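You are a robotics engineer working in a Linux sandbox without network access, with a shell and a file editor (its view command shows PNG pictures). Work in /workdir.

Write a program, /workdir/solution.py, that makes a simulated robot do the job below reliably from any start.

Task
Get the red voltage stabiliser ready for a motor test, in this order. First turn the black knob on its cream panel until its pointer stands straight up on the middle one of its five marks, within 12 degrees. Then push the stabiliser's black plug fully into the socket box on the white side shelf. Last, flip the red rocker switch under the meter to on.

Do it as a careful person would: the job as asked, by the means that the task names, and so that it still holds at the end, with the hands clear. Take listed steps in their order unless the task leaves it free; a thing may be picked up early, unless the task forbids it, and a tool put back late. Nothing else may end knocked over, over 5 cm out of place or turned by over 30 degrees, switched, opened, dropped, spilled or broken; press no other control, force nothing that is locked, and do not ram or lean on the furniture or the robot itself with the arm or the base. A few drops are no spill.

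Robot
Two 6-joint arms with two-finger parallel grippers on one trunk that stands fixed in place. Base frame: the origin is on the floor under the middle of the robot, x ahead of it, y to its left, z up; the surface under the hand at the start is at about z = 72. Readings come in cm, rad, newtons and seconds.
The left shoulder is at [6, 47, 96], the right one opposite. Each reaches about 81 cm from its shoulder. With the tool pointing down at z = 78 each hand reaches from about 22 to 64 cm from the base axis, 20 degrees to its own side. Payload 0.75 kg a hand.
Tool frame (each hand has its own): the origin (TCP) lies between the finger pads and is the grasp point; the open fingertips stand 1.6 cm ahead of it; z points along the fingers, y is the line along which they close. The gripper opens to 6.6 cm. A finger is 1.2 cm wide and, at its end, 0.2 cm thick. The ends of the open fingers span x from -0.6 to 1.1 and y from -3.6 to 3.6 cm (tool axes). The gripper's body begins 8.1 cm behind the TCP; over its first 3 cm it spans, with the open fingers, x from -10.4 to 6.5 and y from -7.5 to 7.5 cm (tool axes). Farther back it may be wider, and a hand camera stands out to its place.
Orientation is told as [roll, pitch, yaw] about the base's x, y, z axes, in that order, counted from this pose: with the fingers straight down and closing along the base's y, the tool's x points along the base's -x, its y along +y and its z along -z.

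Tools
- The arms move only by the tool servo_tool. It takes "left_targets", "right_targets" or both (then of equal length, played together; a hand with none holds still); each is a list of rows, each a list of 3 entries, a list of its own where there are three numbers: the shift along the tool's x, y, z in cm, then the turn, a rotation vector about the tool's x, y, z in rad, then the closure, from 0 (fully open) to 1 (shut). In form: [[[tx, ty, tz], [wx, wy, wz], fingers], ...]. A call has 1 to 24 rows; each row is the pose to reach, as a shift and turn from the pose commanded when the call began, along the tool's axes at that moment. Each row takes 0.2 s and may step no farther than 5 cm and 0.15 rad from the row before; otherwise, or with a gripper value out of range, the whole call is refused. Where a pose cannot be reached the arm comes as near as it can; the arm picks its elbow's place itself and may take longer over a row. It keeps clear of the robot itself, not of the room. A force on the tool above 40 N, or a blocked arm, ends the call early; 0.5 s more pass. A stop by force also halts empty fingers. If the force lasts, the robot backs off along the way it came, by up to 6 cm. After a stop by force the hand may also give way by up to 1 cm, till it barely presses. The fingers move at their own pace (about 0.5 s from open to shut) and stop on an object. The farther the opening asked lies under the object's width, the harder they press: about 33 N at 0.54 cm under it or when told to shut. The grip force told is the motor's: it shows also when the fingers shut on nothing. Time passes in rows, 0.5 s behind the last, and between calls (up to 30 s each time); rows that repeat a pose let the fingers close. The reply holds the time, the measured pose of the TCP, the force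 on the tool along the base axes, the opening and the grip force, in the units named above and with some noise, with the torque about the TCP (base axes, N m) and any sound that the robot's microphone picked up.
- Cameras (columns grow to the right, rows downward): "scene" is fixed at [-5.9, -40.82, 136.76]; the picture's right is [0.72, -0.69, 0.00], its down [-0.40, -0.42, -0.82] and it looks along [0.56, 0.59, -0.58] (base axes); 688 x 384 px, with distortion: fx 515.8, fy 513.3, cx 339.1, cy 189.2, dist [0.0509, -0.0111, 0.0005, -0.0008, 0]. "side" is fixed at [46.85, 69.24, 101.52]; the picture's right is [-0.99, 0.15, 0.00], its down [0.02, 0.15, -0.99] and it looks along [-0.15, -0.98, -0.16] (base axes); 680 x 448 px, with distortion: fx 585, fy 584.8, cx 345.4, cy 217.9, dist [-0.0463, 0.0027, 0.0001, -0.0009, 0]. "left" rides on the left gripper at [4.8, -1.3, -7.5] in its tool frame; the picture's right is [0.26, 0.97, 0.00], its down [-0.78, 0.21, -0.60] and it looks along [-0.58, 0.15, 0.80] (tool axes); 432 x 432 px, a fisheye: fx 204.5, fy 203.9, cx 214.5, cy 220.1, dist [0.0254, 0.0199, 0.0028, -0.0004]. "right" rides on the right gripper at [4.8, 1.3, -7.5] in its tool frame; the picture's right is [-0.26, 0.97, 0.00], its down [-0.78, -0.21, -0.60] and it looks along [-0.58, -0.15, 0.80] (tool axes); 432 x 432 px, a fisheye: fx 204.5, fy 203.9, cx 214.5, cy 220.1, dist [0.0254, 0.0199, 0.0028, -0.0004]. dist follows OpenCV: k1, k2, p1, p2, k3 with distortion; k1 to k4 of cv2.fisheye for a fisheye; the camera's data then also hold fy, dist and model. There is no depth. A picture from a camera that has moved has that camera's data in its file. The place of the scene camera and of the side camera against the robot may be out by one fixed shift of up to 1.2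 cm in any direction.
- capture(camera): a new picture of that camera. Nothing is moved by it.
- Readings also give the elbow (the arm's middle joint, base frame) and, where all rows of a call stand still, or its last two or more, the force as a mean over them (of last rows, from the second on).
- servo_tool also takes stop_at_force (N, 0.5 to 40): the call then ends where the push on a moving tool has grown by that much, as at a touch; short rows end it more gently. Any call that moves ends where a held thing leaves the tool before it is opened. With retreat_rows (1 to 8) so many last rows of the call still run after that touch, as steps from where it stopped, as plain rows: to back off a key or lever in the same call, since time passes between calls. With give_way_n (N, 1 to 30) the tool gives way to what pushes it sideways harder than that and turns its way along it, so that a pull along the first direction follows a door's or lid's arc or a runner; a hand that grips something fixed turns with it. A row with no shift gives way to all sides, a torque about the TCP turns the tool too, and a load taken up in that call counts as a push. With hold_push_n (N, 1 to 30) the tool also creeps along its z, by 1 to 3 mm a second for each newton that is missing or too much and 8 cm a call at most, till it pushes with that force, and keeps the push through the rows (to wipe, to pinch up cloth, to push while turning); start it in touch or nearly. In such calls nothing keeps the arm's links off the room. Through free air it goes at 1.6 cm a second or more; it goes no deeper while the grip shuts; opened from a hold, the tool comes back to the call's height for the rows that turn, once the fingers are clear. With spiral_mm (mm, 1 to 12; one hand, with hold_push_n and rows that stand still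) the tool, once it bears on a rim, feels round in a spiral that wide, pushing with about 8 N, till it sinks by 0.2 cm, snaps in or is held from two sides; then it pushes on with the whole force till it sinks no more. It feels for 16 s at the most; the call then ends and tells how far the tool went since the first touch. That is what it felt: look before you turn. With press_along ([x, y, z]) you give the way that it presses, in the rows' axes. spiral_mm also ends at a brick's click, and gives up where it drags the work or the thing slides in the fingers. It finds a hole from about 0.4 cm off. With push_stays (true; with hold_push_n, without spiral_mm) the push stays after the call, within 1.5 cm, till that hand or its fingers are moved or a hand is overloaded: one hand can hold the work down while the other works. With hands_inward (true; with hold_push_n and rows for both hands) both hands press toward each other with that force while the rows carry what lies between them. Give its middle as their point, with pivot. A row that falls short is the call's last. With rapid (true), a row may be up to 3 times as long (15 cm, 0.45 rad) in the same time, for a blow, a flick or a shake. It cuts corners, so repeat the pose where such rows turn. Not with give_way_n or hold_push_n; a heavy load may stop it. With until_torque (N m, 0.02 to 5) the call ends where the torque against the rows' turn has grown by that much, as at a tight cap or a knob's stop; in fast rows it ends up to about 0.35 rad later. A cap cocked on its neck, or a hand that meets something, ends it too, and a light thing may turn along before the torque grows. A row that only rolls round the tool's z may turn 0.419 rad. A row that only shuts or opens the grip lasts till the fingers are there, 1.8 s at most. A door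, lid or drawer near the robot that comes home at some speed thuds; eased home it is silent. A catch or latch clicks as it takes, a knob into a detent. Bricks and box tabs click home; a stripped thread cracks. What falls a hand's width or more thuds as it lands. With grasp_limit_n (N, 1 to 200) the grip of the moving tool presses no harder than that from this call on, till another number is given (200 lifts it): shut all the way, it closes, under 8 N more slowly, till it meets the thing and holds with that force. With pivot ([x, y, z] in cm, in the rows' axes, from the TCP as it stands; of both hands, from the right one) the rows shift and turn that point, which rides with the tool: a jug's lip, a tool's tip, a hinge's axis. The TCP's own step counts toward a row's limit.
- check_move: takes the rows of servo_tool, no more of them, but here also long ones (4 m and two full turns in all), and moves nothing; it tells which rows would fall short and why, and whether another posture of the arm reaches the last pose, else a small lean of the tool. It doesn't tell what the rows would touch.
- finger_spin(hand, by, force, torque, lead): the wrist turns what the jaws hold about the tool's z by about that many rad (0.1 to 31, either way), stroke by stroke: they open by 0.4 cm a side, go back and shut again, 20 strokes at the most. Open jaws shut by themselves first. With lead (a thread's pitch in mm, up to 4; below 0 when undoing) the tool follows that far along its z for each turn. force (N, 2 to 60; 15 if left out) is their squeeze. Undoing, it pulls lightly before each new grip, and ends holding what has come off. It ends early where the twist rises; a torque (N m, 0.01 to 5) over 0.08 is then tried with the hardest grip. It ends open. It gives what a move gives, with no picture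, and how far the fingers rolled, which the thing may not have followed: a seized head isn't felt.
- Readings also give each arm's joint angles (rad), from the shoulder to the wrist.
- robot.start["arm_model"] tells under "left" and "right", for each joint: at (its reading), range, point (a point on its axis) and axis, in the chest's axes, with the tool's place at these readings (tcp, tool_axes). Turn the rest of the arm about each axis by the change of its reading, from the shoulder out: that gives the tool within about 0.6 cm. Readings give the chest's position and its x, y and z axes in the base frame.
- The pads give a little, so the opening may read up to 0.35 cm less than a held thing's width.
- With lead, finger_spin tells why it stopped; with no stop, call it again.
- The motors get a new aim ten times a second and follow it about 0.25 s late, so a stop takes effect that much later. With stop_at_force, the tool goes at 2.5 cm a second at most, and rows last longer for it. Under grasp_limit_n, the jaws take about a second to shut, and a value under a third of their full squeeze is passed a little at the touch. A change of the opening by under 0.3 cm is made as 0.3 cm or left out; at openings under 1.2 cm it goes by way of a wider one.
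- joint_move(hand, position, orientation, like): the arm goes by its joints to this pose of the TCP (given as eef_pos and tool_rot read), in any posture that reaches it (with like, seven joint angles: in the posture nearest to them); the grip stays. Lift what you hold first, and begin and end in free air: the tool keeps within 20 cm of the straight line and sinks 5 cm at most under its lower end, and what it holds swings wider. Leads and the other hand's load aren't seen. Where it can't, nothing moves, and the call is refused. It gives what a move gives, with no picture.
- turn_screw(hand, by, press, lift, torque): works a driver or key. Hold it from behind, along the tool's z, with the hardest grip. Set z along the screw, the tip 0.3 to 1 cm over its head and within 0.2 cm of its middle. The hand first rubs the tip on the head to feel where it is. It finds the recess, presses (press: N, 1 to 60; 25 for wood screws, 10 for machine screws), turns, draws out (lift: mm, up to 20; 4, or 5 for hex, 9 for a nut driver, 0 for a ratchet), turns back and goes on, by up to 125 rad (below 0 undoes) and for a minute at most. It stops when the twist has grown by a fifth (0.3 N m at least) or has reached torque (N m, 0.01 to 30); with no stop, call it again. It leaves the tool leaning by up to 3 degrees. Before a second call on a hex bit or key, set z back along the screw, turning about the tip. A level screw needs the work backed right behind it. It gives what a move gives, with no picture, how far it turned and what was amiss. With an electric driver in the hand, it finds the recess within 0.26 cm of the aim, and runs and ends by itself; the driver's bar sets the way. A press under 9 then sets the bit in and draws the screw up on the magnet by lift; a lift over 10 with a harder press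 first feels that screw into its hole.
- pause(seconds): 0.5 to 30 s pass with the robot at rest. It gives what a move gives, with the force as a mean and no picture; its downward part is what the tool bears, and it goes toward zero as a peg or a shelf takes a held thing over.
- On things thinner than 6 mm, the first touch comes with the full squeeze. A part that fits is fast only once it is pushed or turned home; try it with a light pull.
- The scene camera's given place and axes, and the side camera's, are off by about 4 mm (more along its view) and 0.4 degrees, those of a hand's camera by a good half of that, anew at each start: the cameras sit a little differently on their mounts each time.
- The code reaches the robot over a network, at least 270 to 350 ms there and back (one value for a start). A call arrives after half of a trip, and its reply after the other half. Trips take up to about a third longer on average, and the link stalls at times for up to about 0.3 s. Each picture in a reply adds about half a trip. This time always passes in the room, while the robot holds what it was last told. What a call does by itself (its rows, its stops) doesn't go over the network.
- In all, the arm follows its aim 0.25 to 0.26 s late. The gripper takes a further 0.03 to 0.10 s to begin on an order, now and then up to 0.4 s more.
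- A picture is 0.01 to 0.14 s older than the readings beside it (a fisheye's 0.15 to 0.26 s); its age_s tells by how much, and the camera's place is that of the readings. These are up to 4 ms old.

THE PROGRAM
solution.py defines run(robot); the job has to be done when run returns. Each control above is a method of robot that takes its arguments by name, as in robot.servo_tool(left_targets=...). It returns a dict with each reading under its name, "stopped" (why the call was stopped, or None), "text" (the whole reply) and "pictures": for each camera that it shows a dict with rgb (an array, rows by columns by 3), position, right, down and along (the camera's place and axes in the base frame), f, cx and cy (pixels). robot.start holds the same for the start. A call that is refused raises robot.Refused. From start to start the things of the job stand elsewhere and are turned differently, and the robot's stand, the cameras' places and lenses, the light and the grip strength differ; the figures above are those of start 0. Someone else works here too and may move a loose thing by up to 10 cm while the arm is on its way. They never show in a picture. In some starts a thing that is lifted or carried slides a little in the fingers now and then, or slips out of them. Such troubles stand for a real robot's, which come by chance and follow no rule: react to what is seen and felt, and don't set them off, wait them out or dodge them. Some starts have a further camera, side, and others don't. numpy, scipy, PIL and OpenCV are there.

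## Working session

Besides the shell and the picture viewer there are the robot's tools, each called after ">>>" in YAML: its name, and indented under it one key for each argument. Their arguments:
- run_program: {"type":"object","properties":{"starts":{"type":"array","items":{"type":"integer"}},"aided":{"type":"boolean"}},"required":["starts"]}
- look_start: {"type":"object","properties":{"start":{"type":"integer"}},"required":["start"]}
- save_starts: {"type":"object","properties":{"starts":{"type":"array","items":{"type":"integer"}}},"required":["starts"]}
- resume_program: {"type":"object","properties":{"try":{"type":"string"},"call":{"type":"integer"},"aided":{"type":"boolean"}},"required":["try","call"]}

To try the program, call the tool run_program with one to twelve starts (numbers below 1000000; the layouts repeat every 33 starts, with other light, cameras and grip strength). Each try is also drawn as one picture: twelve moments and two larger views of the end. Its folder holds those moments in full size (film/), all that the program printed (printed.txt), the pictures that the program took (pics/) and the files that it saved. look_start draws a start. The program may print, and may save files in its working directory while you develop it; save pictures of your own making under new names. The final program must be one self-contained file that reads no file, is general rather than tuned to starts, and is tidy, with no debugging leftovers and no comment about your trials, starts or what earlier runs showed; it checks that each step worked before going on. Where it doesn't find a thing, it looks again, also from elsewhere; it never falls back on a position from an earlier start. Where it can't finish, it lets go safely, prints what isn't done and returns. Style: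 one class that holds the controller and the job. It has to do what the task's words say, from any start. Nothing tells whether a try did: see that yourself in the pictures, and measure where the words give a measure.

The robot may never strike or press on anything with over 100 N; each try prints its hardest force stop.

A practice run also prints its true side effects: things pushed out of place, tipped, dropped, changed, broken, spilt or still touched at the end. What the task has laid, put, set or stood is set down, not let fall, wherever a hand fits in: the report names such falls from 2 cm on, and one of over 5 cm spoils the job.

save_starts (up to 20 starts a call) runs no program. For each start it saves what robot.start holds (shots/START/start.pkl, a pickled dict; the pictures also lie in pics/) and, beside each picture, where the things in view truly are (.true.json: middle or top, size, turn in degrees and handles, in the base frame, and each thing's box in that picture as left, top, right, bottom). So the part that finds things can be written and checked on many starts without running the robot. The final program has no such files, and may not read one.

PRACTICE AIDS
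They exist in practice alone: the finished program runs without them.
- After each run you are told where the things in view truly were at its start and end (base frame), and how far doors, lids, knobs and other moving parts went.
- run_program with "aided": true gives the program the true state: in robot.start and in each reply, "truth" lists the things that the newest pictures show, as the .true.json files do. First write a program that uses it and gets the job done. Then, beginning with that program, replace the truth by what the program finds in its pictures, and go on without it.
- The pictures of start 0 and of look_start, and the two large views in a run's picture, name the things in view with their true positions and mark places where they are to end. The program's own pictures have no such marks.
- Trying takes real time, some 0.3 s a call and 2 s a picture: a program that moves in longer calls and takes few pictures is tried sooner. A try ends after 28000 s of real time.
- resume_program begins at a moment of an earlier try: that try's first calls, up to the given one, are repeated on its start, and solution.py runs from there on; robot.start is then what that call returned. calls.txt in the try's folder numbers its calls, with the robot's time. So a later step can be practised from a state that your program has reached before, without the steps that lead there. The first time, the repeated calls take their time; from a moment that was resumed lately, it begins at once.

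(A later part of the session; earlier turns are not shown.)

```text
truly, parts that move: boost knob turns from 0 (shut) to 160 (open) degrees: 0 at the start, 0 to 80.6 on the way, 80 at the end; stabiliser switch turns from -12 (shut) to 12 (open) degrees: -12 at the start, -12 to 12 on the way, 12 at the end; voltmeter needle turns from 0 (shut) to 90 (open) degrees: -0 at the start, -0 to 64.6 on the way, 64.6 at the end; lighter button slides from 0 (shut) to 4 (open) mm: -0 at the start, -0 to -0 on the way, -0 at the end

start 390991: the program ran to its end; ended at 224 s after 91 calls; force stops 0; side effects: none; picture: runs/052_start390991/film.png
truly, at the start (base frame, cm): boost knob middle [40.5, -16.1, 79.6], turned to 0.0 degrees (shut 0.0, open 160.0); stabiliser plug middle [30.1, -2.0, 74.0], turned 148.0 degrees; socket middle [53.7, 9.9, 72.5], turned 45.0 degrees; stabiliser switch middle [48.4, -7.6, 75.6], turned to -12.0 degrees (shut -12.0, open 12.0); voltage stabiliser middle [55.1, -22.8, 80.6], turned 50.0 degrees; purple slot pick middle [40.9, -26.6, 73.0], turned 140.0 degrees; wooden tool handle middle [44.7, -32.6, 73.3], turned 146.0 degrees; bearing cup middle [38.4, -34.5, 72.8], turned 45.0 degrees; stabiliser cord middle [48.3, 7.1, 73.0]; steel pin middle [41.5, -40.5, 72.1], turned 45.0 degrees; insulation film square middle [21.7, -35.9, 72.0], its own corners [[23.1, -36.8, 72.0], [22.7, -34.5, 72.0], [20.3, -34.9, 72.0], [20.7, -37.2, 72.0]], 100% lying open; lighter button middle [46.4, -42.5, 72.6], slid to -0.0 (shut 0.0, open 0.4); insulation film square middle [23.8, -39.1, 72.0], its own corners [[24.0, -40.8, 72.0], [25.5, -39.0, 72.0], [23.7, -37.5, 72.0], [22.2, -39.2, 72.0]], 100% lying open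; gas lighter middle [50.2, -42.7, 72.6], turned 7.0 degrees; insulation film square middle [19.2, -38.4, 72.0], its own corners [[20.2, -39.7, 72.0], [20.5, -37.4, 72.0], [18.1, -37.1, 72.0], [17.8, -39.4, 72.0]], 100% lying open; insulation film square middle [21.3, -41.7, 72.0], its own corners [[20.9, -43.3, 72.0], [22.9, -42.1, 72.0], [21.6, -40.0, 72.0], [19.7, -41.2, 72.0]], 100% lying open
truly, at the end (base frame, cm): boost knob middle [40.5, -16.1, 79.6], turned to 80.0 degrees (shut 0.0, open 160.0); stabiliser plug middle [53.1, 10.6, 73.9], turned -135.0 degrees; socket middle [53.7, 9.9, 72.5], turned 45.0 degrees; stabiliser switch middle [48.3, -7.6, 75.8], turned to 12.0 degrees (shut -12.0, open 12.0); insulation film square middle [23.8, -39.1, 72.0], its own corners [[24.0, -40.8, 72.0], [25.5, -39.0, 72.0], [23.7, -37.5, 72.0], [22.2, -39.2, 72.0]], 100% lying open; insulation film square middle [21.7, -35.9, 72.0], its own corners [[23.1, -36.8, 72.0], [22.7, -34.5, 72.0], [20.3, -34.9, 72.0], [20.7, -37.2, 72.0]], 100% lying open; insulation film square middle [21.3, -41.7, 72.0], its own corners [[20.9, -43.3, 72.0], [22.9, -42.1, 72.0], [21.6, -40.0, 72.0], [19.7, -41.2, 72.0]], 100% lying open; insulation film square middle [19.2, -38.4, 72.0], its own corners [[20.2, -39.7, 72.0], [20.5, -37.4, 72.0], [18.1, -37.1, 72.0], [17.8, -39.4, 72.0]], 100% lying open; insulation film square middle [18.7, -44.2, 72.0], its own corners [[17.9, -45.7, 72.0], [20.2, -45.1, 72.0], [19.5, -42.7, 72.0], [17.3, -43.3, 72.0]], 100% lying open; bearing cup middle [38.4, -34.5, 72.8], turned 45.0 degrees; insulation film square middle [16.6, -40.9, 72.0], its own corners [[17.2, -42.5, 72.0], [18.2, -40.4, 72.0], [16.0, -39.4, 72.0], [15.0, -41.5, 72.0]], 100%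 lying open; ball bearing middle [14.1, -45.7, 72.5], turned 45.0 degrees; small motor rotor middle [41.4, -47.9, 74.0], turned 107.0 degrees; wooden tool handle middle [44.7, -32.6, 73.3], turned 146.0 degrees; purple slot pick middle [40.9, -26.6, 73.0], turned 140.0 degrees; ball bearing middle [12.0, -49.5, 72.5], turned 45.0 degrees
truly, parts that move: boost knob turns from 0 (shut) to 160 (open) degrees: 0 at the start, 0 to 80.8 on the way, 80 at the end; stabiliser switch turns from -12 (shut) to 12 (open) degrees: -12 at the start, -12 to 12 on the way, 12 at the end; lighter button slides from 0 (shut) to 4 (open) mm: -0 at the start, -0 to -0 on the way, -0 at the end; voltmeter needle turns from 0 (shut) to 90 (open) degrees: -0 at the start, -0 to 64.6 on the way, 64.6 at the end; small counter wheel turns from 0 (shut) to 360 (open) degrees: 0 at the start, 0 to 0 on the way, 0 at the end

start 863157: the program ran to its end; ended at 232 s after 98 calls; force stops 0; side effects: none; picture: runs/052_start863157/film.png
truly, at the start (base frame, cm): boost knob middle [44.1, -19.7, 79.6], turned to 0.0 degrees (shut 0.0, open 160.0); stabiliser plug middle [37.9, -10.3, 74.0], turned -159.0 degrees; socket middle [57.3, 6.4, 72.5], turned 45.0 degrees; stabiliser switch middle [51.9, -11.1, 75.6], turned to -12.0 degrees (shut -12.0, open 12.0); stabiliser cord middle [50.2, 2.7, 73.4]; purple slot pick middle [44.4, -30.2, 73.0], turned 140.0 degrees; voltage stabiliser middle [58.6, -26.3, 80.6], turned 50.0 degrees; bearing cup middle [41.9, -38.0, 72.8], turned 45.0 degrees; wooden tool handle middle [48.3, -36.2, 73.3], turned 146.0 degrees; insulation film square middle [25.2, -39.4, 72.0], its own corners [[26.6, -40.3, 72.0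], [26.2, -38.0, 72.0], [23.9, -38.5, 72.0], [24.3, -40.7, 72.0]], 100% lying open; insulation film square middle [27.4, -42.6, 72.0], its own corners [[27.5, -44.3, 72.0], [29.0, -42.6, 72.0], [27.2, -41.0, 72.0], [25.7, -42.7, 72.0]], 100% lying open; insulation film square middle [22.7, -41.9, 72.0], its own corners [[23.7, -43.2, 72.0], [24.0, -40.9, 72.0], [21.6, -40.6, 72.0], [21.4, -42.9, 72.0]], 100% lying open; insulation film square middle [24.8, -45.2, 72.0], its own corners [[24.5, -46.8, 72.0], [26.4, -45.6, 72.0], [25.2, -43.6, 72.0], [23.2, -44.8, 72.0]], 100% lying open; capacitor with a cream lead middle [55.7, -41.1, 73.5], turned 146.0 degrees; gas lighter middle [53.7, -46.2, 72.6], turned 7.0 degrees; insulation film square middle [20.1, -44.5, 72.0], its own corners [[20.8, -46.0, 72.0], [21.7, -43.9, 72.0], [19.5, -42.9, 72.0], [18.6, -45.0, 72.0]], 100% lying open
truly, at the end (base frame, cm): boost knob middle [44.1, -19.7, 79.6], turned to 80.0 degrees (shut 0.0, open 160.0); stabiliser plug middle [56.6, 7.0, 73.9], turned -135.0 degrees; socket middle [57.3, 6.4, 72.5], turned 45.0 degrees; stabiliser switch middle [51.9, -11.1, 75.8], turned to 12.0 degrees (shut -12.0, open 12.0); insulation film square middle [25.2, -39.4, 72.0], its own corners [[26.6, -40.3, 72.0], [26.2, -38.0, 72.0], [23.9, -38.5, 72.0], [24.3, -40.7, 72.0]], 100% lying open; insulation film square middle [27.4, -42.6, 72.0], its own corners [[27.5, -44.3, 72.0], [29.0, -42.6, 72.0], [27.2, -41.0, 72.0], [25.7, -42.7, 72.0]], 100% lying open; insulation film square middle [22.7, -41.9, 72.0], its own corners [[23.7, -43.2, 72.0], [24.0, -40.9, 72.0], [21.6, -40.6, 72.0], [21.4, -42.9, 72.0]], 100% lying open; insulation film square middle [24.8, -45.2, 72.0], its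 own corners [[24.5, -46.8, 72.0], [26.4, -45.6, 72.0], [25.2, -43.6, 72.0], [23.2, -44.8, 72.0]], 100% lying open; insulation film square middle [20.1, -44.5, 72.0], its own corners [[20.8, -46.0, 72.0], [21.7, -43.9, 72.0], [19.5, -42.9, 72.0], [18.6, -45.0, 72.0]], 100% lying open; insulation film square middle [22.3, -47.7, 72.0], its own corners [[21.5, -49.2, 72.0], [23.7, -48.6, 72.0], [23.1, -46.3, 72.0], [20.8, -46.9, 72.0]], 100% lying open; bearing cup middle [41.9, -38.0, 72.8], turned 45.0 degrees; ball bearing middle [17.7, -49.2, 72.5], turned 45.0 degrees; ball bearing middle [15.5, -53.0, 72.5], turned 45.0 degrees; purple slot pick middle [44.4, -30.2, 73.0], turned 140.0 degrees; wooden tool handle middle [48.3, -36.2, 73.3], turned 146.0 degrees; small motor rotor middle [44.9, -51.4, 74.0], turned 107.0 degrees
truly, parts that move: boost knob turns from 0 (shut) to 160 (open) degrees: 0 at the start, 0 to 80.6 on the way, 80 at the end; stabiliser switch turns from -12 (shut) to 12 (open) degrees: -12 at the start, -12 to 12 on the way, 12 at the end; voltmeter needle turns from 0 (shut) to 90 (open) degrees: -0 at the start, -0 to 64.6 on the way, 64.6 at the end; small counter wheel turns from 0 (shut) to 360 (open) degrees: 0 at the start, 0 to 0 on the way, 0 at the end

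start 749904: the program ran to its end; ended at 229 s after 98 calls; force stops 0; side effects: none; picture: runs/052_start749904/film.png
truly, at the start (base frame, cm): boost knob middle [40.5, -16.1, 79.6], turned to 0.0 degrees (shut 0.0, open 160.0); stabiliser plug middle [31.3, -2.5, 74.0], turned -158.0 degrees; socket middle [53.7, 9.9, 72.5], turned 45.0 degrees; stabiliser switch middle [48.4, -7.5, 75.6], turned to -12.0 degrees (shut -12.0, open 12.0); voltage stabiliser middle [55.1, -22.8, 80.6], turned 50.0 degrees; purple slot pick middle [40.9, -26.6, 73.0], turned 140.0 degrees; wooden tool handle middle [44.7, -32.6, 73.3], turned 146.0 degrees; bearing cup middle [38.4, -34.5, 72.8], turned 45.0 degrees; steel pin middle [41.5, -40.5, 72.1], turned 45.0 degrees; capacitor with a cream lead middle [52.2, -37.6, 73.5], turned 146.0 degrees; stabiliser cord middle [46.2, 7.4, 73.3]; gas lighter middle [50.2, -42.7, 72.6], turned 7.0 degrees; green wire offcut middle [46.4, -46.2, 72.1], turned 45.0 degrees; small motor rotor middle [41.4, -47.9, 74.0], turned 107.0 degrees; insulation film square middle [23.8, -39.1, 72.0], its own corners [[24.0, -40.8, 72.0], [25.5, -39.0, 72.0], [23.7, -37.4, 72.0], [22.2, -39.2, 72.0]], 100% lying open; insulation film square middle [21.7, -35.8, 72.0], its own corners [[23.1, -36.8, 72.0], [22.7, -34.5, 72.0], [20.3, -34.9, 72.0], [20.7, -37.2, 72.0]], 100% lying open
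truly, at the end (base frame, cm): boost knob middle [40.5, -16.1, 79.6], turned to 80.0 degrees (shut 0.0, open 160.0); stabiliser plug middle [53.1, 10.6, 73.9], turned -134.0 degrees; socket middle [53.7, 9.9, 72.5], turned 45.0 degrees; stabiliser switch middle [48.4, -7.6, 75.8], turned to 12.0 degrees (shut -12.0, open 12.0); insulation film square middle [23.8, -39.1, 72.0], its own corners [[24.0, -40.8, 72.0], [25.5, -39.0, 72.0], [23.7, -37.4, 72.0], [22.2, -39.2, 72.0]], 100% lying open; insulation film square middle [21.7, -35.8, 72.0], its own corners [[23.1, -36.8, 72.0], [22.7, -34.5, 72.0], [20.3, -34.9, 72.0], [20.7, -37.2, 72.0]], 100% lying open; insulation film square middle [21.3, -41.6, 72.0], its own corners [[20.9, -43.3, 72.0], [22.9, -42.1, 72.0], [21.6, -40.0, 72.0], [19.7, -41.2, 72.0]], 100% lying open; insulation film square middle [19.2, -38.4, 72.0], its own corners [[20.2, -39.7, 72.0], [20.5, -37.4, 72.0], [18.1, -37.1, 72.0], [17.8, -39.4, 72.0]], 100% lying open; bearing cup middle [38.4, -34.5, 72.8], turned 45.0 degrees; insulation film square middle [18.7, -44.2, 72.0], its own corners [[17.9, -45.7, 72.0], [20.2, -45.1, 72.0], [19.5, -42.7, 72.0], [17.3, -43.3, 72.0]], 100% lying open; insulation film square middle [16.6, -40.9, 72.0], its own corners [[17.2, -42.5, 72.0], [18.2, -40.4, 72.0], [16.0, -39.4, 72.0], [15.1, -41.5, 72.0]], 100% lying open; ball bearing middle [14.1, -45.7, 72.5], turned 45.0 degrees; small motor rotor middle [41.4, -47.9, 74.0], turned 107.0 degrees; wooden tool handle middle [44.7, -32.6, 73.3], turned 146.0 degrees; purple slot pick middle [40.9, -26.6, 73.0], turned 140.0 degrees; voltage stabiliser middle [55.1, -22.8, 80.6], turned 50.0 degrees
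truly, parts that move: boost knob turns from 0 (shut) to 160 (open) degrees: 0 at the start, 0 to 80.4 on the way, 80 at the end; stabiliser switch turns from -12 (shut) to 12 (open) degrees: -12 at the start, -12 to 12 on the way, 12 at the end; small counter wheel turns from 0 (shut) to 360 (open) degrees: 0 at the start, 0 to 0 on the way, 0 at the end; voltmeter needle turns from 0 (shut) to 90 (open) degrees: -0 at the start, -0 to 64.6 on the way, 64.6 at the end

start 913255: the program ran to its end; ended at 262 s after 107 calls; force stops 0; side effects: none; picture: runs/052_start913255/film.png
truly, at the start (base frame, cm): boost knob middle [47.6, -16.1, 79.6], turned to 0.0 degrees (shut 0.0, open 160.0); stabiliser plug middle [32.7, -1.8, 74.0], turned 135.0 degrees; socket middle [60.8, 9.9, 72.5], turned 45.0 degrees; stabiliser switch middle [55.4, -7.5, 75.6], turned to -12.0 degrees (shut -12.0, open 12.0); voltage stabiliser middle [62.2, -22.8, 80.6], turned 50.0 degrees; purple slot pick middle [48.0, -26.6, 73.0], turned 140.0 degrees; bearing cup middle [45.5, -34.5, 72.8], turned 45.0 degrees; wooden tool handle middle [51.8, -32.6, 73.3], turned 146.0 degrees; steel pin middle [48.6, -40.5, 72.1], turned 45.0 degrees; lighter button middle [53.5, -42.4, 72.6], slid to -0.0 (shut 0.0, open 0.4); insulation film square middle [28.8, -35.8, 72.0], its own corners [[30.2, -36.8, 72.0], [29.8, -34.5, 72.0], [27.4, -34.9, 72.0], [27.8, -37.2, 72.0]], 100% lying open; capacitor with a cream lead middle [59.3, -37.6, 73.5], turned 146.0 degrees; insulation film square middle [30.9, -39.1, 72.0], its own corners [[31.1, -40.8, 72.0], [32.6, -39.0, 72.0], [30.8, -37.4, 72.0], [29.2, -39.2, 72.0]], 100% lying open; stabiliser cord middle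 [53.2, 6.7, 73.4]; gas lighter middle [57.2, -42.7, 72.6], turned 7.0 degrees; insulation film square middle [26.2, -38.4, 72.0], its own corners [[27.3, -39.7, 72.0], [27.6, -37.4, 72.0], [25.2, -37.1, 72.0], [24.9, -39.4, 72.0]], 100% lying open
truly, at the end (base frame, cm): boost knob middle [47.6, -16.1, 79.6], turned to 80.0 degrees (shut 0.0, open 160.0); stabiliser plug middle [60.1, 10.6, 73.9], turned -134.0 degrees; socket middle [60.8, 9.9, 72.5], turned 45.0 degrees; stabiliser switch middle [55.4, -7.5, 75.8], turned to 12.0 degrees (shut -12.0, open 12.0); insulation film square middle [26.2, -38.4, 72.0], its own corners [[27.3, -39.7, 72.0], [27.6, -37.4, 72.0], [25.2, -37.1, 72.0], [24.9, -39.4, 72.0]], 100% lying open; insulation film square middle [28.8, -35.8, 72.0], its own corners [[30.2, -36.8, 72.0], [29.8, -34.5, 72.0], [27.4, -34.9, 72.0], [27.8, -37.2, 72.0]], 100% lying open; insulation film square middle [30.9, -39.1, 72.0], its own corners [[31.1, -40.8, 72.0], [32.6, -39.0, 72.0], [30.8, -37.4, 72.0], [29.2, -39.2, 72.0]], 100% lying open; insulation film square middle [28.4, -41.6, 72.0], its own corners [[28.0, -43.3, 72.0], [30.0, -42.1, 72.0], [28.7, -40.0, 72.0], [26.7, -41.2, 72.0]], 100% lying open; insulation film square middle [23.7, -40.9, 72.0], its own corners [[24.3, -42.5, 72.0], [25.3, -40.4, 72.0], [23.1, -39.4, 72.0], [22.1, -41.5, 72.0]], 100% lying open; insulation film square middle [25.8, -44.2, 72.0], its own corners [[25.0, -45.7, 72.0], [27.2, -45.1, 72.0], [26.6, -42.7, 72.0], [24.4, -43.3, 72.0]], 100% lying open; ball bearing middle [21.2, -45.7, 72.5], turned 45.0 degrees; ball bearing middle [19.1, -49.5, 72.5], turned 45.0 degrees; bearing cup middle [45.5, -34.5, 72.8], turned 45.0 degrees; fibre slot wedge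 middle [16.6, -53.5, 72.1], turned 43.0 degrees; fibre slot wedge middle [17.7, -55.2, 72.1], turned 35.0 degrees; small motor rotor middle [48.4, -47.9, 74.0], turned 107.0 degrees
truly, parts that move: boost knob turns from 0 (shut) to 160 (open) degrees: 0 at the start, 0 to 80.3 on the way, 80 at the end; stabiliser switch turns from -12 (shut) to 12 (open) degrees: -12 at the start, -12 to 12 on the way, 12 at the end; lighter button slides from 0 (shut) to 4 (open) mm: -0 at the start, -0 to -0 on the way, -0 at the end; voltmeter needle turns from 0 (shut) to 90 (open) degrees: -0 at the start, -0 to 64.6 on the way, 64.6 at the end; small counter wheel turns from 0 (shut) to 360 (open) degrees: 0 at the start, 0 to 0 on the way, 0 at the end

start 803366: the program ran to its end; ended at 229 s after 94 calls; force stops 0; side effects: none; picture: runs/052_start803366/film.png
truly, at the start (base frame, cm): boost knob middle [37.0, -19.7, 79.6], turned to 0.0 degrees (shut 0.0, open 160.0); stabiliser plug middle [34.9, -13.3, 74.0], turned -139.0 degrees; socket middle [50.2, 6.4, 72.5], turned 45.0 degrees; stabiliser switch middle [44.8, -11.1, 75.6], turned to -12.0 degrees (shut -12.0, open 12.0); voltage stabiliser middle [51.5, -26.3, 80.6], turned 50.0 degrees; stabiliser cord middle [41.6, 2.0, 73.8]; wooden tool handle middle [41.2, -36.2, 73.3], turned 146.0 degrees; purple slot pick middle [37.4, -30.2, 73.0], turned 140.0 degrees; capacitor with a cream lead middle [48.7, -41.1, 73.5], turned 146.0 degrees; small counter wheel middle [68.5, -43.1, 86.4], turned to 0.0 degrees (shut 0.0, open 360.0); winder spindle middle [65.8, -52.0, 90.8], turned to -0.0 degrees (shut 0.0, open 360.0); bearing cup middle [34.9, -38.0, 72.8], turned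 45.0 degrees; gas lighter middle [46.6, -46.2, 72.6], turned 7.0 degrees; lighter button middle [42.9, -46.0, 72.6], slid to -0.0 (shut 0.0, open 0.4); binding string middle [55.6, -43.0, 72.1]; steel pin middle [38.0, -44.0, 72.1], turned 45.0 degrees
truly, at the end (base frame, cm): boost knob middle [37.0, -19.7, 79.6], turned to 80.0 degrees (shut 0.0, open 160.0); stabiliser plug middle [49.5, 7.0, 73.9], turned -134.0 degrees; socket middle [50.2, 6.4, 72.5], turned 45.0 degrees; stabiliser switch middle [44.8, -11.1, 75.8], turned to 12.0 degrees (shut -12.0, open 12.0); bearing cup middle [34.9, -38.0, 72.8], turned 45.0 degrees; insulation film square middle [20.3, -42.6, 72.0], its own corners [[20.4, -44.3, 72.0], [21.9, -42.6, 72.0], [20.1, -41.0, 72.0], [18.6, -42.7, 72.0]], 100% lying open; insulation film square middle [18.2, -39.4, 72.0], its own corners [[19.5, -40.3, 72.0], [19.1, -38.0, 72.0], [16.8, -38.5, 72.0], [17.2, -40.7, 72.0]], 100% lying open; purple slot pick middle [37.4, -30.2, 73.0], turned 140.0 degrees; wooden tool handle middle [41.2, -36.2, 73.3], turned 146.0 degrees; insulation film square middle [17.7, -45.2, 72.0], its own corners [[17.4, -46.8, 72.0], [19.4, -45.6, 72.0], [18.1, -43.6, 72.0], [16.1, -44.8, 72.0]], 100% lying open; insulation film square middle [15.6, -41.9, 72.0], its own corners [[16.7, -43.2, 72.0], [16.9, -40.9, 72.0], [14.6, -40.6, 72.0], [14.3, -42.9, 72.0]], 100% lying open; steel pin middle [38.0, -44.0, 72.1], turned 45.0 degrees; voltage stabiliser middle [51.5, -26.3, 80.6], turned 50.0 degrees; small motor rotor middle [37.8, -51.4, 74.0], turned 107.0 degrees; lighter button middle [42.9, -46.0, 72.6], slid to -0.0 (shut 0.0, open 0.4); green wire offcut middle [42.9, -49.8, 72.1], turned 45.0 degrees
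truly, parts that move: boost knob turns from 0 (shut) to 160 (open) degrees: 0 at the start, 0 to 80 on the way, 80 at the end; stabiliser switch turns from -12 (shut) to 12 (open) degrees: -12 at the start, -12 to 12 on the way, 12 at the end; small counter wheel turns from 0 (shut) to 360 (open) degrees: 0 at the start, 0 to 0 on the way, 0 at the end; winder spindle turns from 0 (shut) to 360 (open) degrees: -0 at the start, -0 to -0 on the way, -0 at the end; lighter button slides from 0 (shut) to 4 (open) mm: -0 at the start, -0 to -0 on the way, -0 at the end; spindle clamp disc slides from 0 (shut) to 90 (open) mm: 0 at the start, 0 to 0 on the way, 0 at the end; voltmeter needle turns from 0 (shut) to 90 (open) degrees: -0 at the start, -0 to 64.6 on the way, 64.6 at the end

start 708360: the program ran to its end; ended at 213 s after 89 calls; force stops 0; side effects: none; picture: runs/052_start708360/film.png
truly, at the start (base frame, cm): boost knob middle [44.1, -12.6, 79.6], turned to 0.0 degrees (shut 0.0, open 160.0); stabiliser plug middle [38.9, -3.1, 73.9], turned 15.0 degrees; socket middle [57.3, 13.4, 72.5], turned 45.0 degrees; stabiliser switch middle [51.9, -4.0, 75.6], turned to -12.0 degrees (shut -12.0, open 12.0); voltage stabiliser middle [58.6, -19.2, 80.6], turned 50.0 degrees; purple slot pick middle [44.4, -23.1, 73.0], turned 140.0 degrees; bearing cup middle [42.0, -30.9, 72.8], turned 45.0 degrees; wooden tool handle middle [48.3, -29.1, 73.3], turned 146.0 degrees; insulation film square middle [25.2, -32.3, 72.0], its own corners [[26.6, -33.2, 72.0], [26.2, -31.0, 72.0], [23.9, -31.4, 72.0], [24.3, -33.7, 72.0]], 100% lying open; capacitor with a cream lead middle [55.7, -34.0, 73.5], turned 146.0 degrees; insulation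 film square middle [27.4, -35.6, 72.0], its own corners [[27.5, -37.2, 72.0], [29.0, -35.5, 72.0], [27.2, -33.9, 72.0], [25.7, -35.6, 72.0]], 100% lying open; gas lighter middle [53.7, -39.1, 72.6], turned 7.0 degrees; stabiliser cord middle [54.6, -3.4, 74.5]; small motor rotor middle [44.9, -44.3, 74.0], turned 107.0 degrees; green wire offcut middle [50.0, -42.7, 72.1], turned 45.0 degrees; insulation film square middle [22.7, -34.9, 72.0], its own corners [[23.7, -36.1, 72.0], [24.0, -33.9, 72.0], [21.6, -33.6, 72.0], [21.4, -35.9, 72.0]], 100% lying open
truly, at the end (base frame, cm): boost knob middle [44.0, -12.8, 79.6], turned to 80.0 degrees (shut 0.0, open 160.0); stabiliser plug middle [57.9, 12.8, 73.9], turned 44.0 degrees; socket middle [57.3, 13.4, 72.5], turned 45.0 degrees; stabiliser switch middle [51.8, -4.2, 75.8], turned to 12.0 degrees (shut -12.0, open 12.0); insulation film square middle [24.8, -38.1, 72.0], its own corners [[24.5, -39.7, 72.0], [26.4, -38.5, 72.0], [25.2, -36.5, 72.0], [23.2, -37.7, 72.0]], 100% lying open; insulation film square middle [27.4, -35.6, 72.0], its own corners [[27.5, -37.2, 72.0], [29.0, -35.5, 72.0], [27.2, -33.9, 72.0], [25.7, -35.6, 72.0]], 100% lying open; insulation film square middle [22.3, -40.7, 72.0], its own corners [[21.5, -42.1, 72.0], [23.7, -41.5, 72.0], [23.1, -39.2, 72.0], [20.9, -39.8, 72.0]], 100% lying open; insulation film square middle [22.7, -34.9, 72.0], its own corners [[23.7, -36.1, 72.0], [24.0, -33.9, 72.0], [21.6, -33.6, 72.0], [21.4, -35.9, 72.0]], 100% lying open; insulation film square middle [25.2, -32.3, 72.0], its own corners [[26.6, -33.2, 72.0], [26.2, -31.0, 72.0], [23.9, -31.4, 72.0], [24.3, -33.7, 72.0]], 100% lying open; insulation film square middle [20.2, -37.4, 72.0],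 its own corners [[20.8, -38.9, 72.0], [21.7, -36.8, 72.0], [19.5, -35.9, 72.0], [18.6, -38.0, 72.0]], 100% lying open; ball bearing middle [17.7, -42.1, 72.5], turned 45.0 degrees; ball bearing middle [15.6, -46.0, 72.5], turned 45.0 degrees; bearing cup middle [42.0, -30.9, 72.8], turned 45.0 degrees; small motor rotor middle [44.9, -44.3, 74.0], turned 107.0 degrees; wooden tool handle middle [48.3, -29.1, 73.3], turned 146.0 degrees; purple slot pick middle [44.4, -23.1, 73.0], turned 140.0 degrees
truly, parts that move: boost knob turns from 0 (shut) to 160 (open) degrees: 0 at the start, 0 to 81 on the way, 80 at the end; stabiliser switch turns from -12 (shut) to 12 (open) degrees: -12 at the start, -12 to 12 on the way, 12 at the end; voltmeter needle turns from 0 (shut) to 90 (open) degrees: -0 at the start, -0 to 64.6 on the way, 64.6 at the end; lighter button slides from 0 (shut) to 4 (open) mm: -0 at the start, -0 to -0 on the way, -0 at the end

start 576460: the program ran to its end; ended at 225 s after 93 calls; force stops 0; side effects: none; picture: runs/052_start576460/film.png
truly, at the start (base frame, cm): boost knob middle [40.5, -16.1, 79.6], turned to 0.0 degrees (shut 0.0, open 160.0); stabiliser plug middle [36.0, 7.2, 74.0], turned 144.0 degrees; socket middle [53.7, 9.9, 72.5], turned 45.0 degrees; stabiliser switch middle [48.4, -7.6, 75.6], turned to -12.0 degrees (shut -12.0, open 12.0); voltage stabiliser middle [55.1, -22.8, 80.6], turned 50.0 degrees; purple slot pick middle [40.9, -26.6, 73.0], turned 140.0 degrees; stabiliser cord middle [53.3, 8.6, 72.4]; bearing cup middle [38.4, -34.5, 72.8], turned 45.0 degrees; wooden tool handle middle [44.7, -32.6, 73.3], turned 146.0 degrees; insulation film square middle [21.7,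 -35.9, 72.0], its own corners [[23.1, -36.8, 72.0], [22.7, -34.5, 72.0], [20.3, -34.9, 72.0], [20.7, -37.2, 72.0]], 100% lying open; insulation film square middle [23.8, -39.1, 72.0], its own corners [[24.0, -40.8, 72.0], [25.5, -39.0, 72.0], [23.7, -37.5, 72.0], [22.2, -39.2, 72.0]], 100% lying open; insulation film square middle [19.2, -38.4, 72.0], its own corners [[20.2, -39.7, 72.0], [20.5, -37.4, 72.0], [18.1, -37.1, 72.0], [17.8, -39.4, 72.0]], 100% lying open; insulation film square middle [21.3, -41.7, 72.0], its own corners [[20.9, -43.3, 72.0], [22.9, -42.1, 72.0], [21.6, -40.0, 72.0], [19.7, -41.2, 72.0]], 100% lying open; insulation film square middle [16.6, -40.9, 72.0], its own corners [[17.2, -42.5, 72.0], [18.2, -40.4, 72.0], [16.0, -39.4, 72.0], [15.0, -41.5, 72.0]], 100% lying open; insulation film square middle [18.7, -44.2, 72.0], its own corners [[17.9, -45.7, 72.0], [20.2, -45.1, 72.0], [19.5, -42.7, 72.0], [17.3, -43.3, 72.0]], 100% lying open
truly, at the end (base frame, cm): boost knob middle [40.5, -16.1, 79.6], turned to 80.0 degrees (shut 0.0, open 160.0); stabiliser plug middle [53.1, 10.6, 73.9], turned -134.0 degrees; socket middle [53.7, 9.9, 72.5], turned 45.0 degrees; stabiliser switch middle [48.4, -7.6, 75.8], turned to 12.0 degrees (shut -12.0, open 12.0); insulation film square middle [23.8, -39.1, 72.0], its own corners [[24.0, -40.8, 72.0], [25.5, -39.0, 72.0], [23.7, -37.5, 72.0], [22.2, -39.2, 72.0]], 100% lying open; insulation film square middle [21.7, -35.9, 72.0], its own corners [[23.1, -36.8, 72.0], [22.7, -34.5, 72.0], [20.3, -34.9, 72.0], [20.7, -37.2, 72.0]], 100% lying open; insulation film square middle [21.3, -41.7, 72.0], its own corners [[20.9, -43.3, 72.0], [22.9, -42.1, 72.0], [21.6, -40.0, 72.0], [19.7, -41.2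, 72.0]], 100% lying open; insulation film square middle [19.2, -38.4, 72.0], its own corners [[20.2, -39.7, 72.0], [20.5, -37.4, 72.0], [18.1, -37.1, 72.0], [17.8, -39.4, 72.0]], 100% lying open; bearing cup middle [38.4, -34.5, 72.8], turned 45.0 degrees; insulation film square middle [18.7, -44.2, 72.0], its own corners [[17.9, -45.7, 72.0], [20.2, -45.1, 72.0], [19.5, -42.7, 72.0], [17.3, -43.3, 72.0]], 100% lying open; insulation film square middle [16.6, -40.9, 72.0], its own corners [[17.2, -42.5, 72.0], [18.2, -40.4, 72.0], [16.0, -39.4, 72.0], [15.0, -41.5, 72.0]], 100% lying open; small motor rotor middle [41.4, -47.9, 74.0], turned 107.0 degrees; wooden tool handle middle [44.7, -32.6, 73.3], turned 146.0 degrees; purple slot pick middle [40.9, -26.6, 73.0], turned 140.0 degrees; voltage stabiliser middle [55.1, -22.8, 80.6], turned 50.0 degrees; gas lighter middle [50.2, -42.7, 72.6], turned 7.0 degrees
truly, parts that move: boost knob turns from 0 (shut) to 160 (open) degrees: 0 at the start, 0 to 80.1 on the way, 80 at the end; stabiliser switch turns from -12 (shut) to 12 (open) degrees: -12 at the start, -12 to 12 on the way, 12 at the end; spindle clamp disc slides from 0 (shut) to 90 (open) mm: 0 at the start, 0 to 0 on the way, 0 at the end; voltmeter needle turns from 0 (shut) to 90 (open) degrees: -0 at the start, -0 to 64.6 on the way, 64.6 at the end; small counter wheel turns from 0 (shut) to 360 (open) degrees: 0 at the start, 0 to 0 on the way, 0 at the end

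start 34667: the program ran to its end; ended at 224 s after 92 calls; force stops 0; side effects: none; picture: runs/052_start34667/film.png
truly, at the start (base frame, cm): boost knob middle [40.1, 12.3, 79.6], turned to 0.0 degrees (shut 0.0, open 160.0); stabiliser plug middle [28.6, 25.6, 74.0], turned 75.0 degrees; socket middle [31.0, 40.0, 72.5], turned 90.0 degrees; stabiliser switch middle [39.5, 23.9, 75.6], turned to -12.0 degrees (shut -12.0, open 12.0); purple slot pick middle [47.7, 5.1, 73.0], turned -175.0 degrees; insulation film square middle [40.7, -15.0, 72.0], its own corners [[42.3, -14.7, 72.0], [40.4, -13.4, 72.0], [39.1, -15.3, 72.0], [41.0, -16.6, 72.0]], 100% lying open; bearing cup middle [51.5, -2.2, 72.8], turned 90.0 degrees; insulation film square middle [44.5, -15.8, 72.0], its own corners [[45.8, -16.9, 72.0], [45.6, -14.6, 72.0], [43.2, -14.7, 72.0], [43.4, -17.0, 72.0]], 100% lying open; insulation film square middle [40.7, -18.6, 72.0], its own corners [[42.4, -18.8, 72.0], [40.9, -17.0, 72.0], [39.0, -18.4, 72.0], [40.5, -20.2, 72.0]], 100% lying open; voltage stabiliser middle [55.1, 17.8, 80.6], turned 95.0 degrees; wooden tool handle middle [54.7, 3.6, 73.3], turned -169.0 degrees; insulation film square middle [44.5, -19.4, 72.0], its own corners [[45.4, -20.8, 72.0], [45.9, -18.5, 72.0], [43.6, -18.0, 72.0], [43.1, -20.2, 72.0]], 100% lying open; stabiliser cord middle [42.9, 32.4, 71.8]; insulation film square middle [40.7, -22.2, 72.0], its own corners [[42.2, -22.8, 72.0], [41.4, -20.7, 72.0], [39.2, -21.6, 72.0], [40.0, -23.7, 72.0]], 100% lying open; insulation film square middle [44.5, -23.0, 72.0], its own corners [[45.0, -24.6, 72.0], [46.1, -22.6, 72.0], [44.0, -21.4, 72.0], [42.9, -23.4, 72.0]], 100% lying open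; ball bearing middle [42.3, -27.3, 72.5], turned 90.0 degrees
truly, at the end (base frame, cm): boost knob middle [40.1, 12.3, 79.6], turned to 80.0 degrees (shut 0.0, open 160.0); stabiliser plug middle [30.1, 40.0, 73.9], turned -88.0 degrees; socket middle [31.0, 40.0, 72.5], turned 90.0 degrees; stabiliser switch middle [39.5, 23.9, 75.8], turned to 12.0 degrees (shut -12.0, open 12.0); voltmeter needle middle [39.5, 21.2, 82.7], turned to 64.6 degrees (shut 0.0, open 90.0); stabiliser cord middle [34.1, 40.8, 72.0]; fibre slot wedge middle [40.8, -36.1, 72.1], turned 104.0 degrees; fibre slot wedge middle [42.7, -36.5, 72.1], turned 96.0 degrees; shallow liner tin middle [43.5, -44.0, 73.1], turned 90.0 degrees; ball bearing middle [43.5, -31.5, 72.5], turned 90.0 degrees; fibre slot wedge middle [44.6, -36.1, 72.1], turned 88.0 degrees; ball bearing middle [42.3, -27.3, 72.5], turned 90.0 degrees; fibre slot wedge middle [46.5, -36.5, 72.1], turned 80.0 degrees; insulation film square middle [40.7, -22.2, 72.0], its own corners [[42.2, -22.8, 72.0], [41.4, -20.7, 72.0], [39.2, -21.6, 72.0], [40.0, -23.7, 72.0]], 100% lying open; insulation film square middle [44.5, -23.0, 72.0], its own corners [[45.0, -24.6, 72.0], [46.1, -22.6, 72.0], [44.0, -21.4, 72.0], [42.9, -23.4, 72.0]], 100% lying open; insulation film square middle [40.7, -18.6, 72.0], its own corners [[42.4, -18.8, 72.0], [40.9, -17.0, 72.0], [39.0, -18.4, 72.0], [40.5, -20.2, 72.0]], 100% lying open
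truly, parts that move: boost knob turns from 0 (shut) to 160 (open) degrees: 0 at the start, 0 to 80 on the way, 80 at the end; stabiliser switch turns from -12 (shut) to 12 (open) degrees: -12 at the start, -12 to 12 on the way, 12 at the end; voltmeter needle turns from 0 (shut) to 90 (open) degrees: -0 at the start, -0 to 64.6 on the way, 64.6 at the end; lighter button slides from 0 (shut) to 4 (open) mm: -0 at the start, -0 to -0 on the way, -0 at the end

start 912007: the program ran to its end; ended at 240 s after 97 calls; force stops 0; side effects: none; picture: runs/052_start912007/film.png
truly, at the start (base frame, cm): boost knob middle [55.1, -7.7, 79.6], turned to 0.0 degrees (shut 0.0, open 160.0); stabiliser plug middle [29.5, -1.7, 74.0], turned 153.0 degrees; socket middle [46.0, 20.0, 72.5], turned 90.0 degrees; stabiliser switch middle [54.5, 3.9, 75.6], turned to -12.0 degrees (shut -12.0, open 12.0); stabiliser cord middle [43.9, 15.4, 72.1]; insulation film square middle [55.7, -35.0, 72.0], its own corners [[57.3, -34.7, 72.0], [55.4, -33.4, 72.0], [54.1, -35.3, 72.0], [56.0, -36.6, 72.0]], 100% lying open; purple slot pick middle [62.7, -14.9, 73.0], turned -175.0 degrees; insulation film square middle [55.7, -38.6, 72.0], its own corners [[57.4, -38.8, 72.0], [55.9, -37.0, 72.0], [54.0, -38.4, 72.0], [55.5, -40.2, 72.0]], 100% lying open; insulation film square middle [59.5, -35.8, 72.0], its own corners [[60.8, -36.9, 72.0], [60.6, -34.6, 72.0], [58.2, -34.7, 72.0], [58.4, -37.0, 72.0]], 100% lying open; bearing cup middle [66.5, -22.2, 72.8], turned 90.0 degrees; insulation film square middle [55.7, -42.2, 72.0], its own corners [[57.2, -42.8, 72.0], [56.4, -40.7, 72.0], [54.2, -41.6, 72.0], [55.0, -43.7, 72.0]], 100% lying open;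 insulation film square middle [59.5, -39.4, 72.0], its own corners [[60.4, -40.8, 72.0], [60.9, -38.5, 72.0], [58.6, -38.0, 72.0], [58.1, -40.2, 72.0]], 100% lying open; voltage stabiliser middle [70.1, -2.2, 80.6], turned 95.0 degrees; wooden tool handle middle [69.7, -16.4, 73.3], turned -169.0 degrees; insulation film square middle [59.5, -43.0, 72.0], its own corners [[60.0, -44.6, 72.0], [61.1, -42.6, 72.0], [59.0, -41.4, 72.0], [57.9, -43.4, 72.0]], 100% lying open; ball bearing middle [57.3, -47.3, 72.5], turned 90.0 degrees
truly, at the end (base frame, cm): boost knob middle [55.1, -7.7, 79.6], turned to 80.0 degrees (shut 0.0, open 160.0); stabiliser plug middle [45.1, 20.0, 73.9], turned -89.0 degrees; socket middle [46.0, 20.0, 72.5], turned 90.0 degrees; stabiliser switch middle [54.5, 3.9, 75.8], turned to 12.0 degrees (shut -12.0, open 12.0); stabiliser cord middle [48.9, 21.0, 71.8]; insulation film square middle [55.7, -38.6, 72.0], its own corners [[57.4, -38.8, 72.0], [55.9, -37.0, 72.0], [54.0, -38.4, 72.0], [55.5, -40.2, 72.0]], 100% lying open; insulation film square middle [55.7, -35.0, 72.0], its own corners [[57.3, -34.7, 72.0], [55.4, -33.4, 72.0], [54.1, -35.3, 72.0], [56.0, -36.6, 72.0]], 100% lying open; insulation film square middle [55.7, -42.2, 72.0], its own corners [[57.2, -42.8, 72.0], [56.4, -40.7, 72.0], [54.2, -41.6, 72.0], [55.0, -43.7, 72.0]], 100% lying open; ball bearing middle [57.3, -47.3, 72.5], turned 90.0 degrees
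truly, parts that move: boost knob turns from 0 (shut) to 160 (open) degrees: 0 at the start, 0 to 81.5 on the way, 80 at the end; stabiliser switch turns from -12 (shut) to 12 (open) degrees: -12 at the start, -12 to 12 on the way, 12 at the end; voltmeter needle turns from 0 (shut) to 90 (open) degrees: -0 at the start, -0 to 64.6 on the way, 64.6 at the end
```

```bash
cd /workdir && ls runs/052_start708360; head -c 1200 runs/052_start708360/calls.txt; echo; cat runs/052_*/printed.txt; grep -il "slid\|slip" runs/05[12]_*/*.txt | head
```

```text
calls.txt
film
film.png
pics
printed.txt
solution.py
1 8.2 s servo_tool
2 11.3 s servo_tool
3 16.8 s servo_tool
4 17.2 s capture
5 21.5 s servo_tool
6 21.8 s capture
7 24.2 s capture
8 27.6 s servo_tool
9 29.1 s joint_move
10 31.6 s servo_tool
11 31.9 s capture
12 35.4 s servo_tool
13 37.3 s servo_tool
14 38.7 s servo_tool
15 40.9 s servo_tool
16 45.4 s servo_tool
17 46.8 s servo_tool
18 48.7 s servo_tool
19 51.2 s servo_tool
20 51.5 s capture
21 57.3 s servo_tool
22 57.6 s capture
23 61.7 s servo_tool
24 63.5 s servo_tool
25 64.9 s servo_tool
26 66.4 s servo_tool
27 67.8 s servo_tool
28 69.8 s servo_tool
29 74.2 s servo_tool
30 75.7 s servo_tool
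31 77.5 s servo_tool
32 80.0 s servo_tool
33 80.3 s capture
34 84.5 s servo_tool
35 85.9 s joint_move
36 90.3 s servo_tool
37 90.7 s capture
38 91.2 s capture
39 95.1 s servo_tool
40 95.5 s capture
41 98.5 s servo_tool
42 98.8 s capture
43 106.2 s servo_tool
44 106.5 s capture
45 113.3 s servo_tool
46 113.7 s capture
47 121.3 s servo_tool
48 121.8 s capture
49 124.7 s servo_tool
50 125.1 s capture
51 128.0 s servo_tool
52 130.0 s servo_tool
53 132.3 s servo_tool
54 132.6 s capture
55 138.0 s servo_tool
56 139.7 s servo_tool
57 140.1 s capture
58 143.0 s servo_tool
59 143.4 s capture
60 146.5
```

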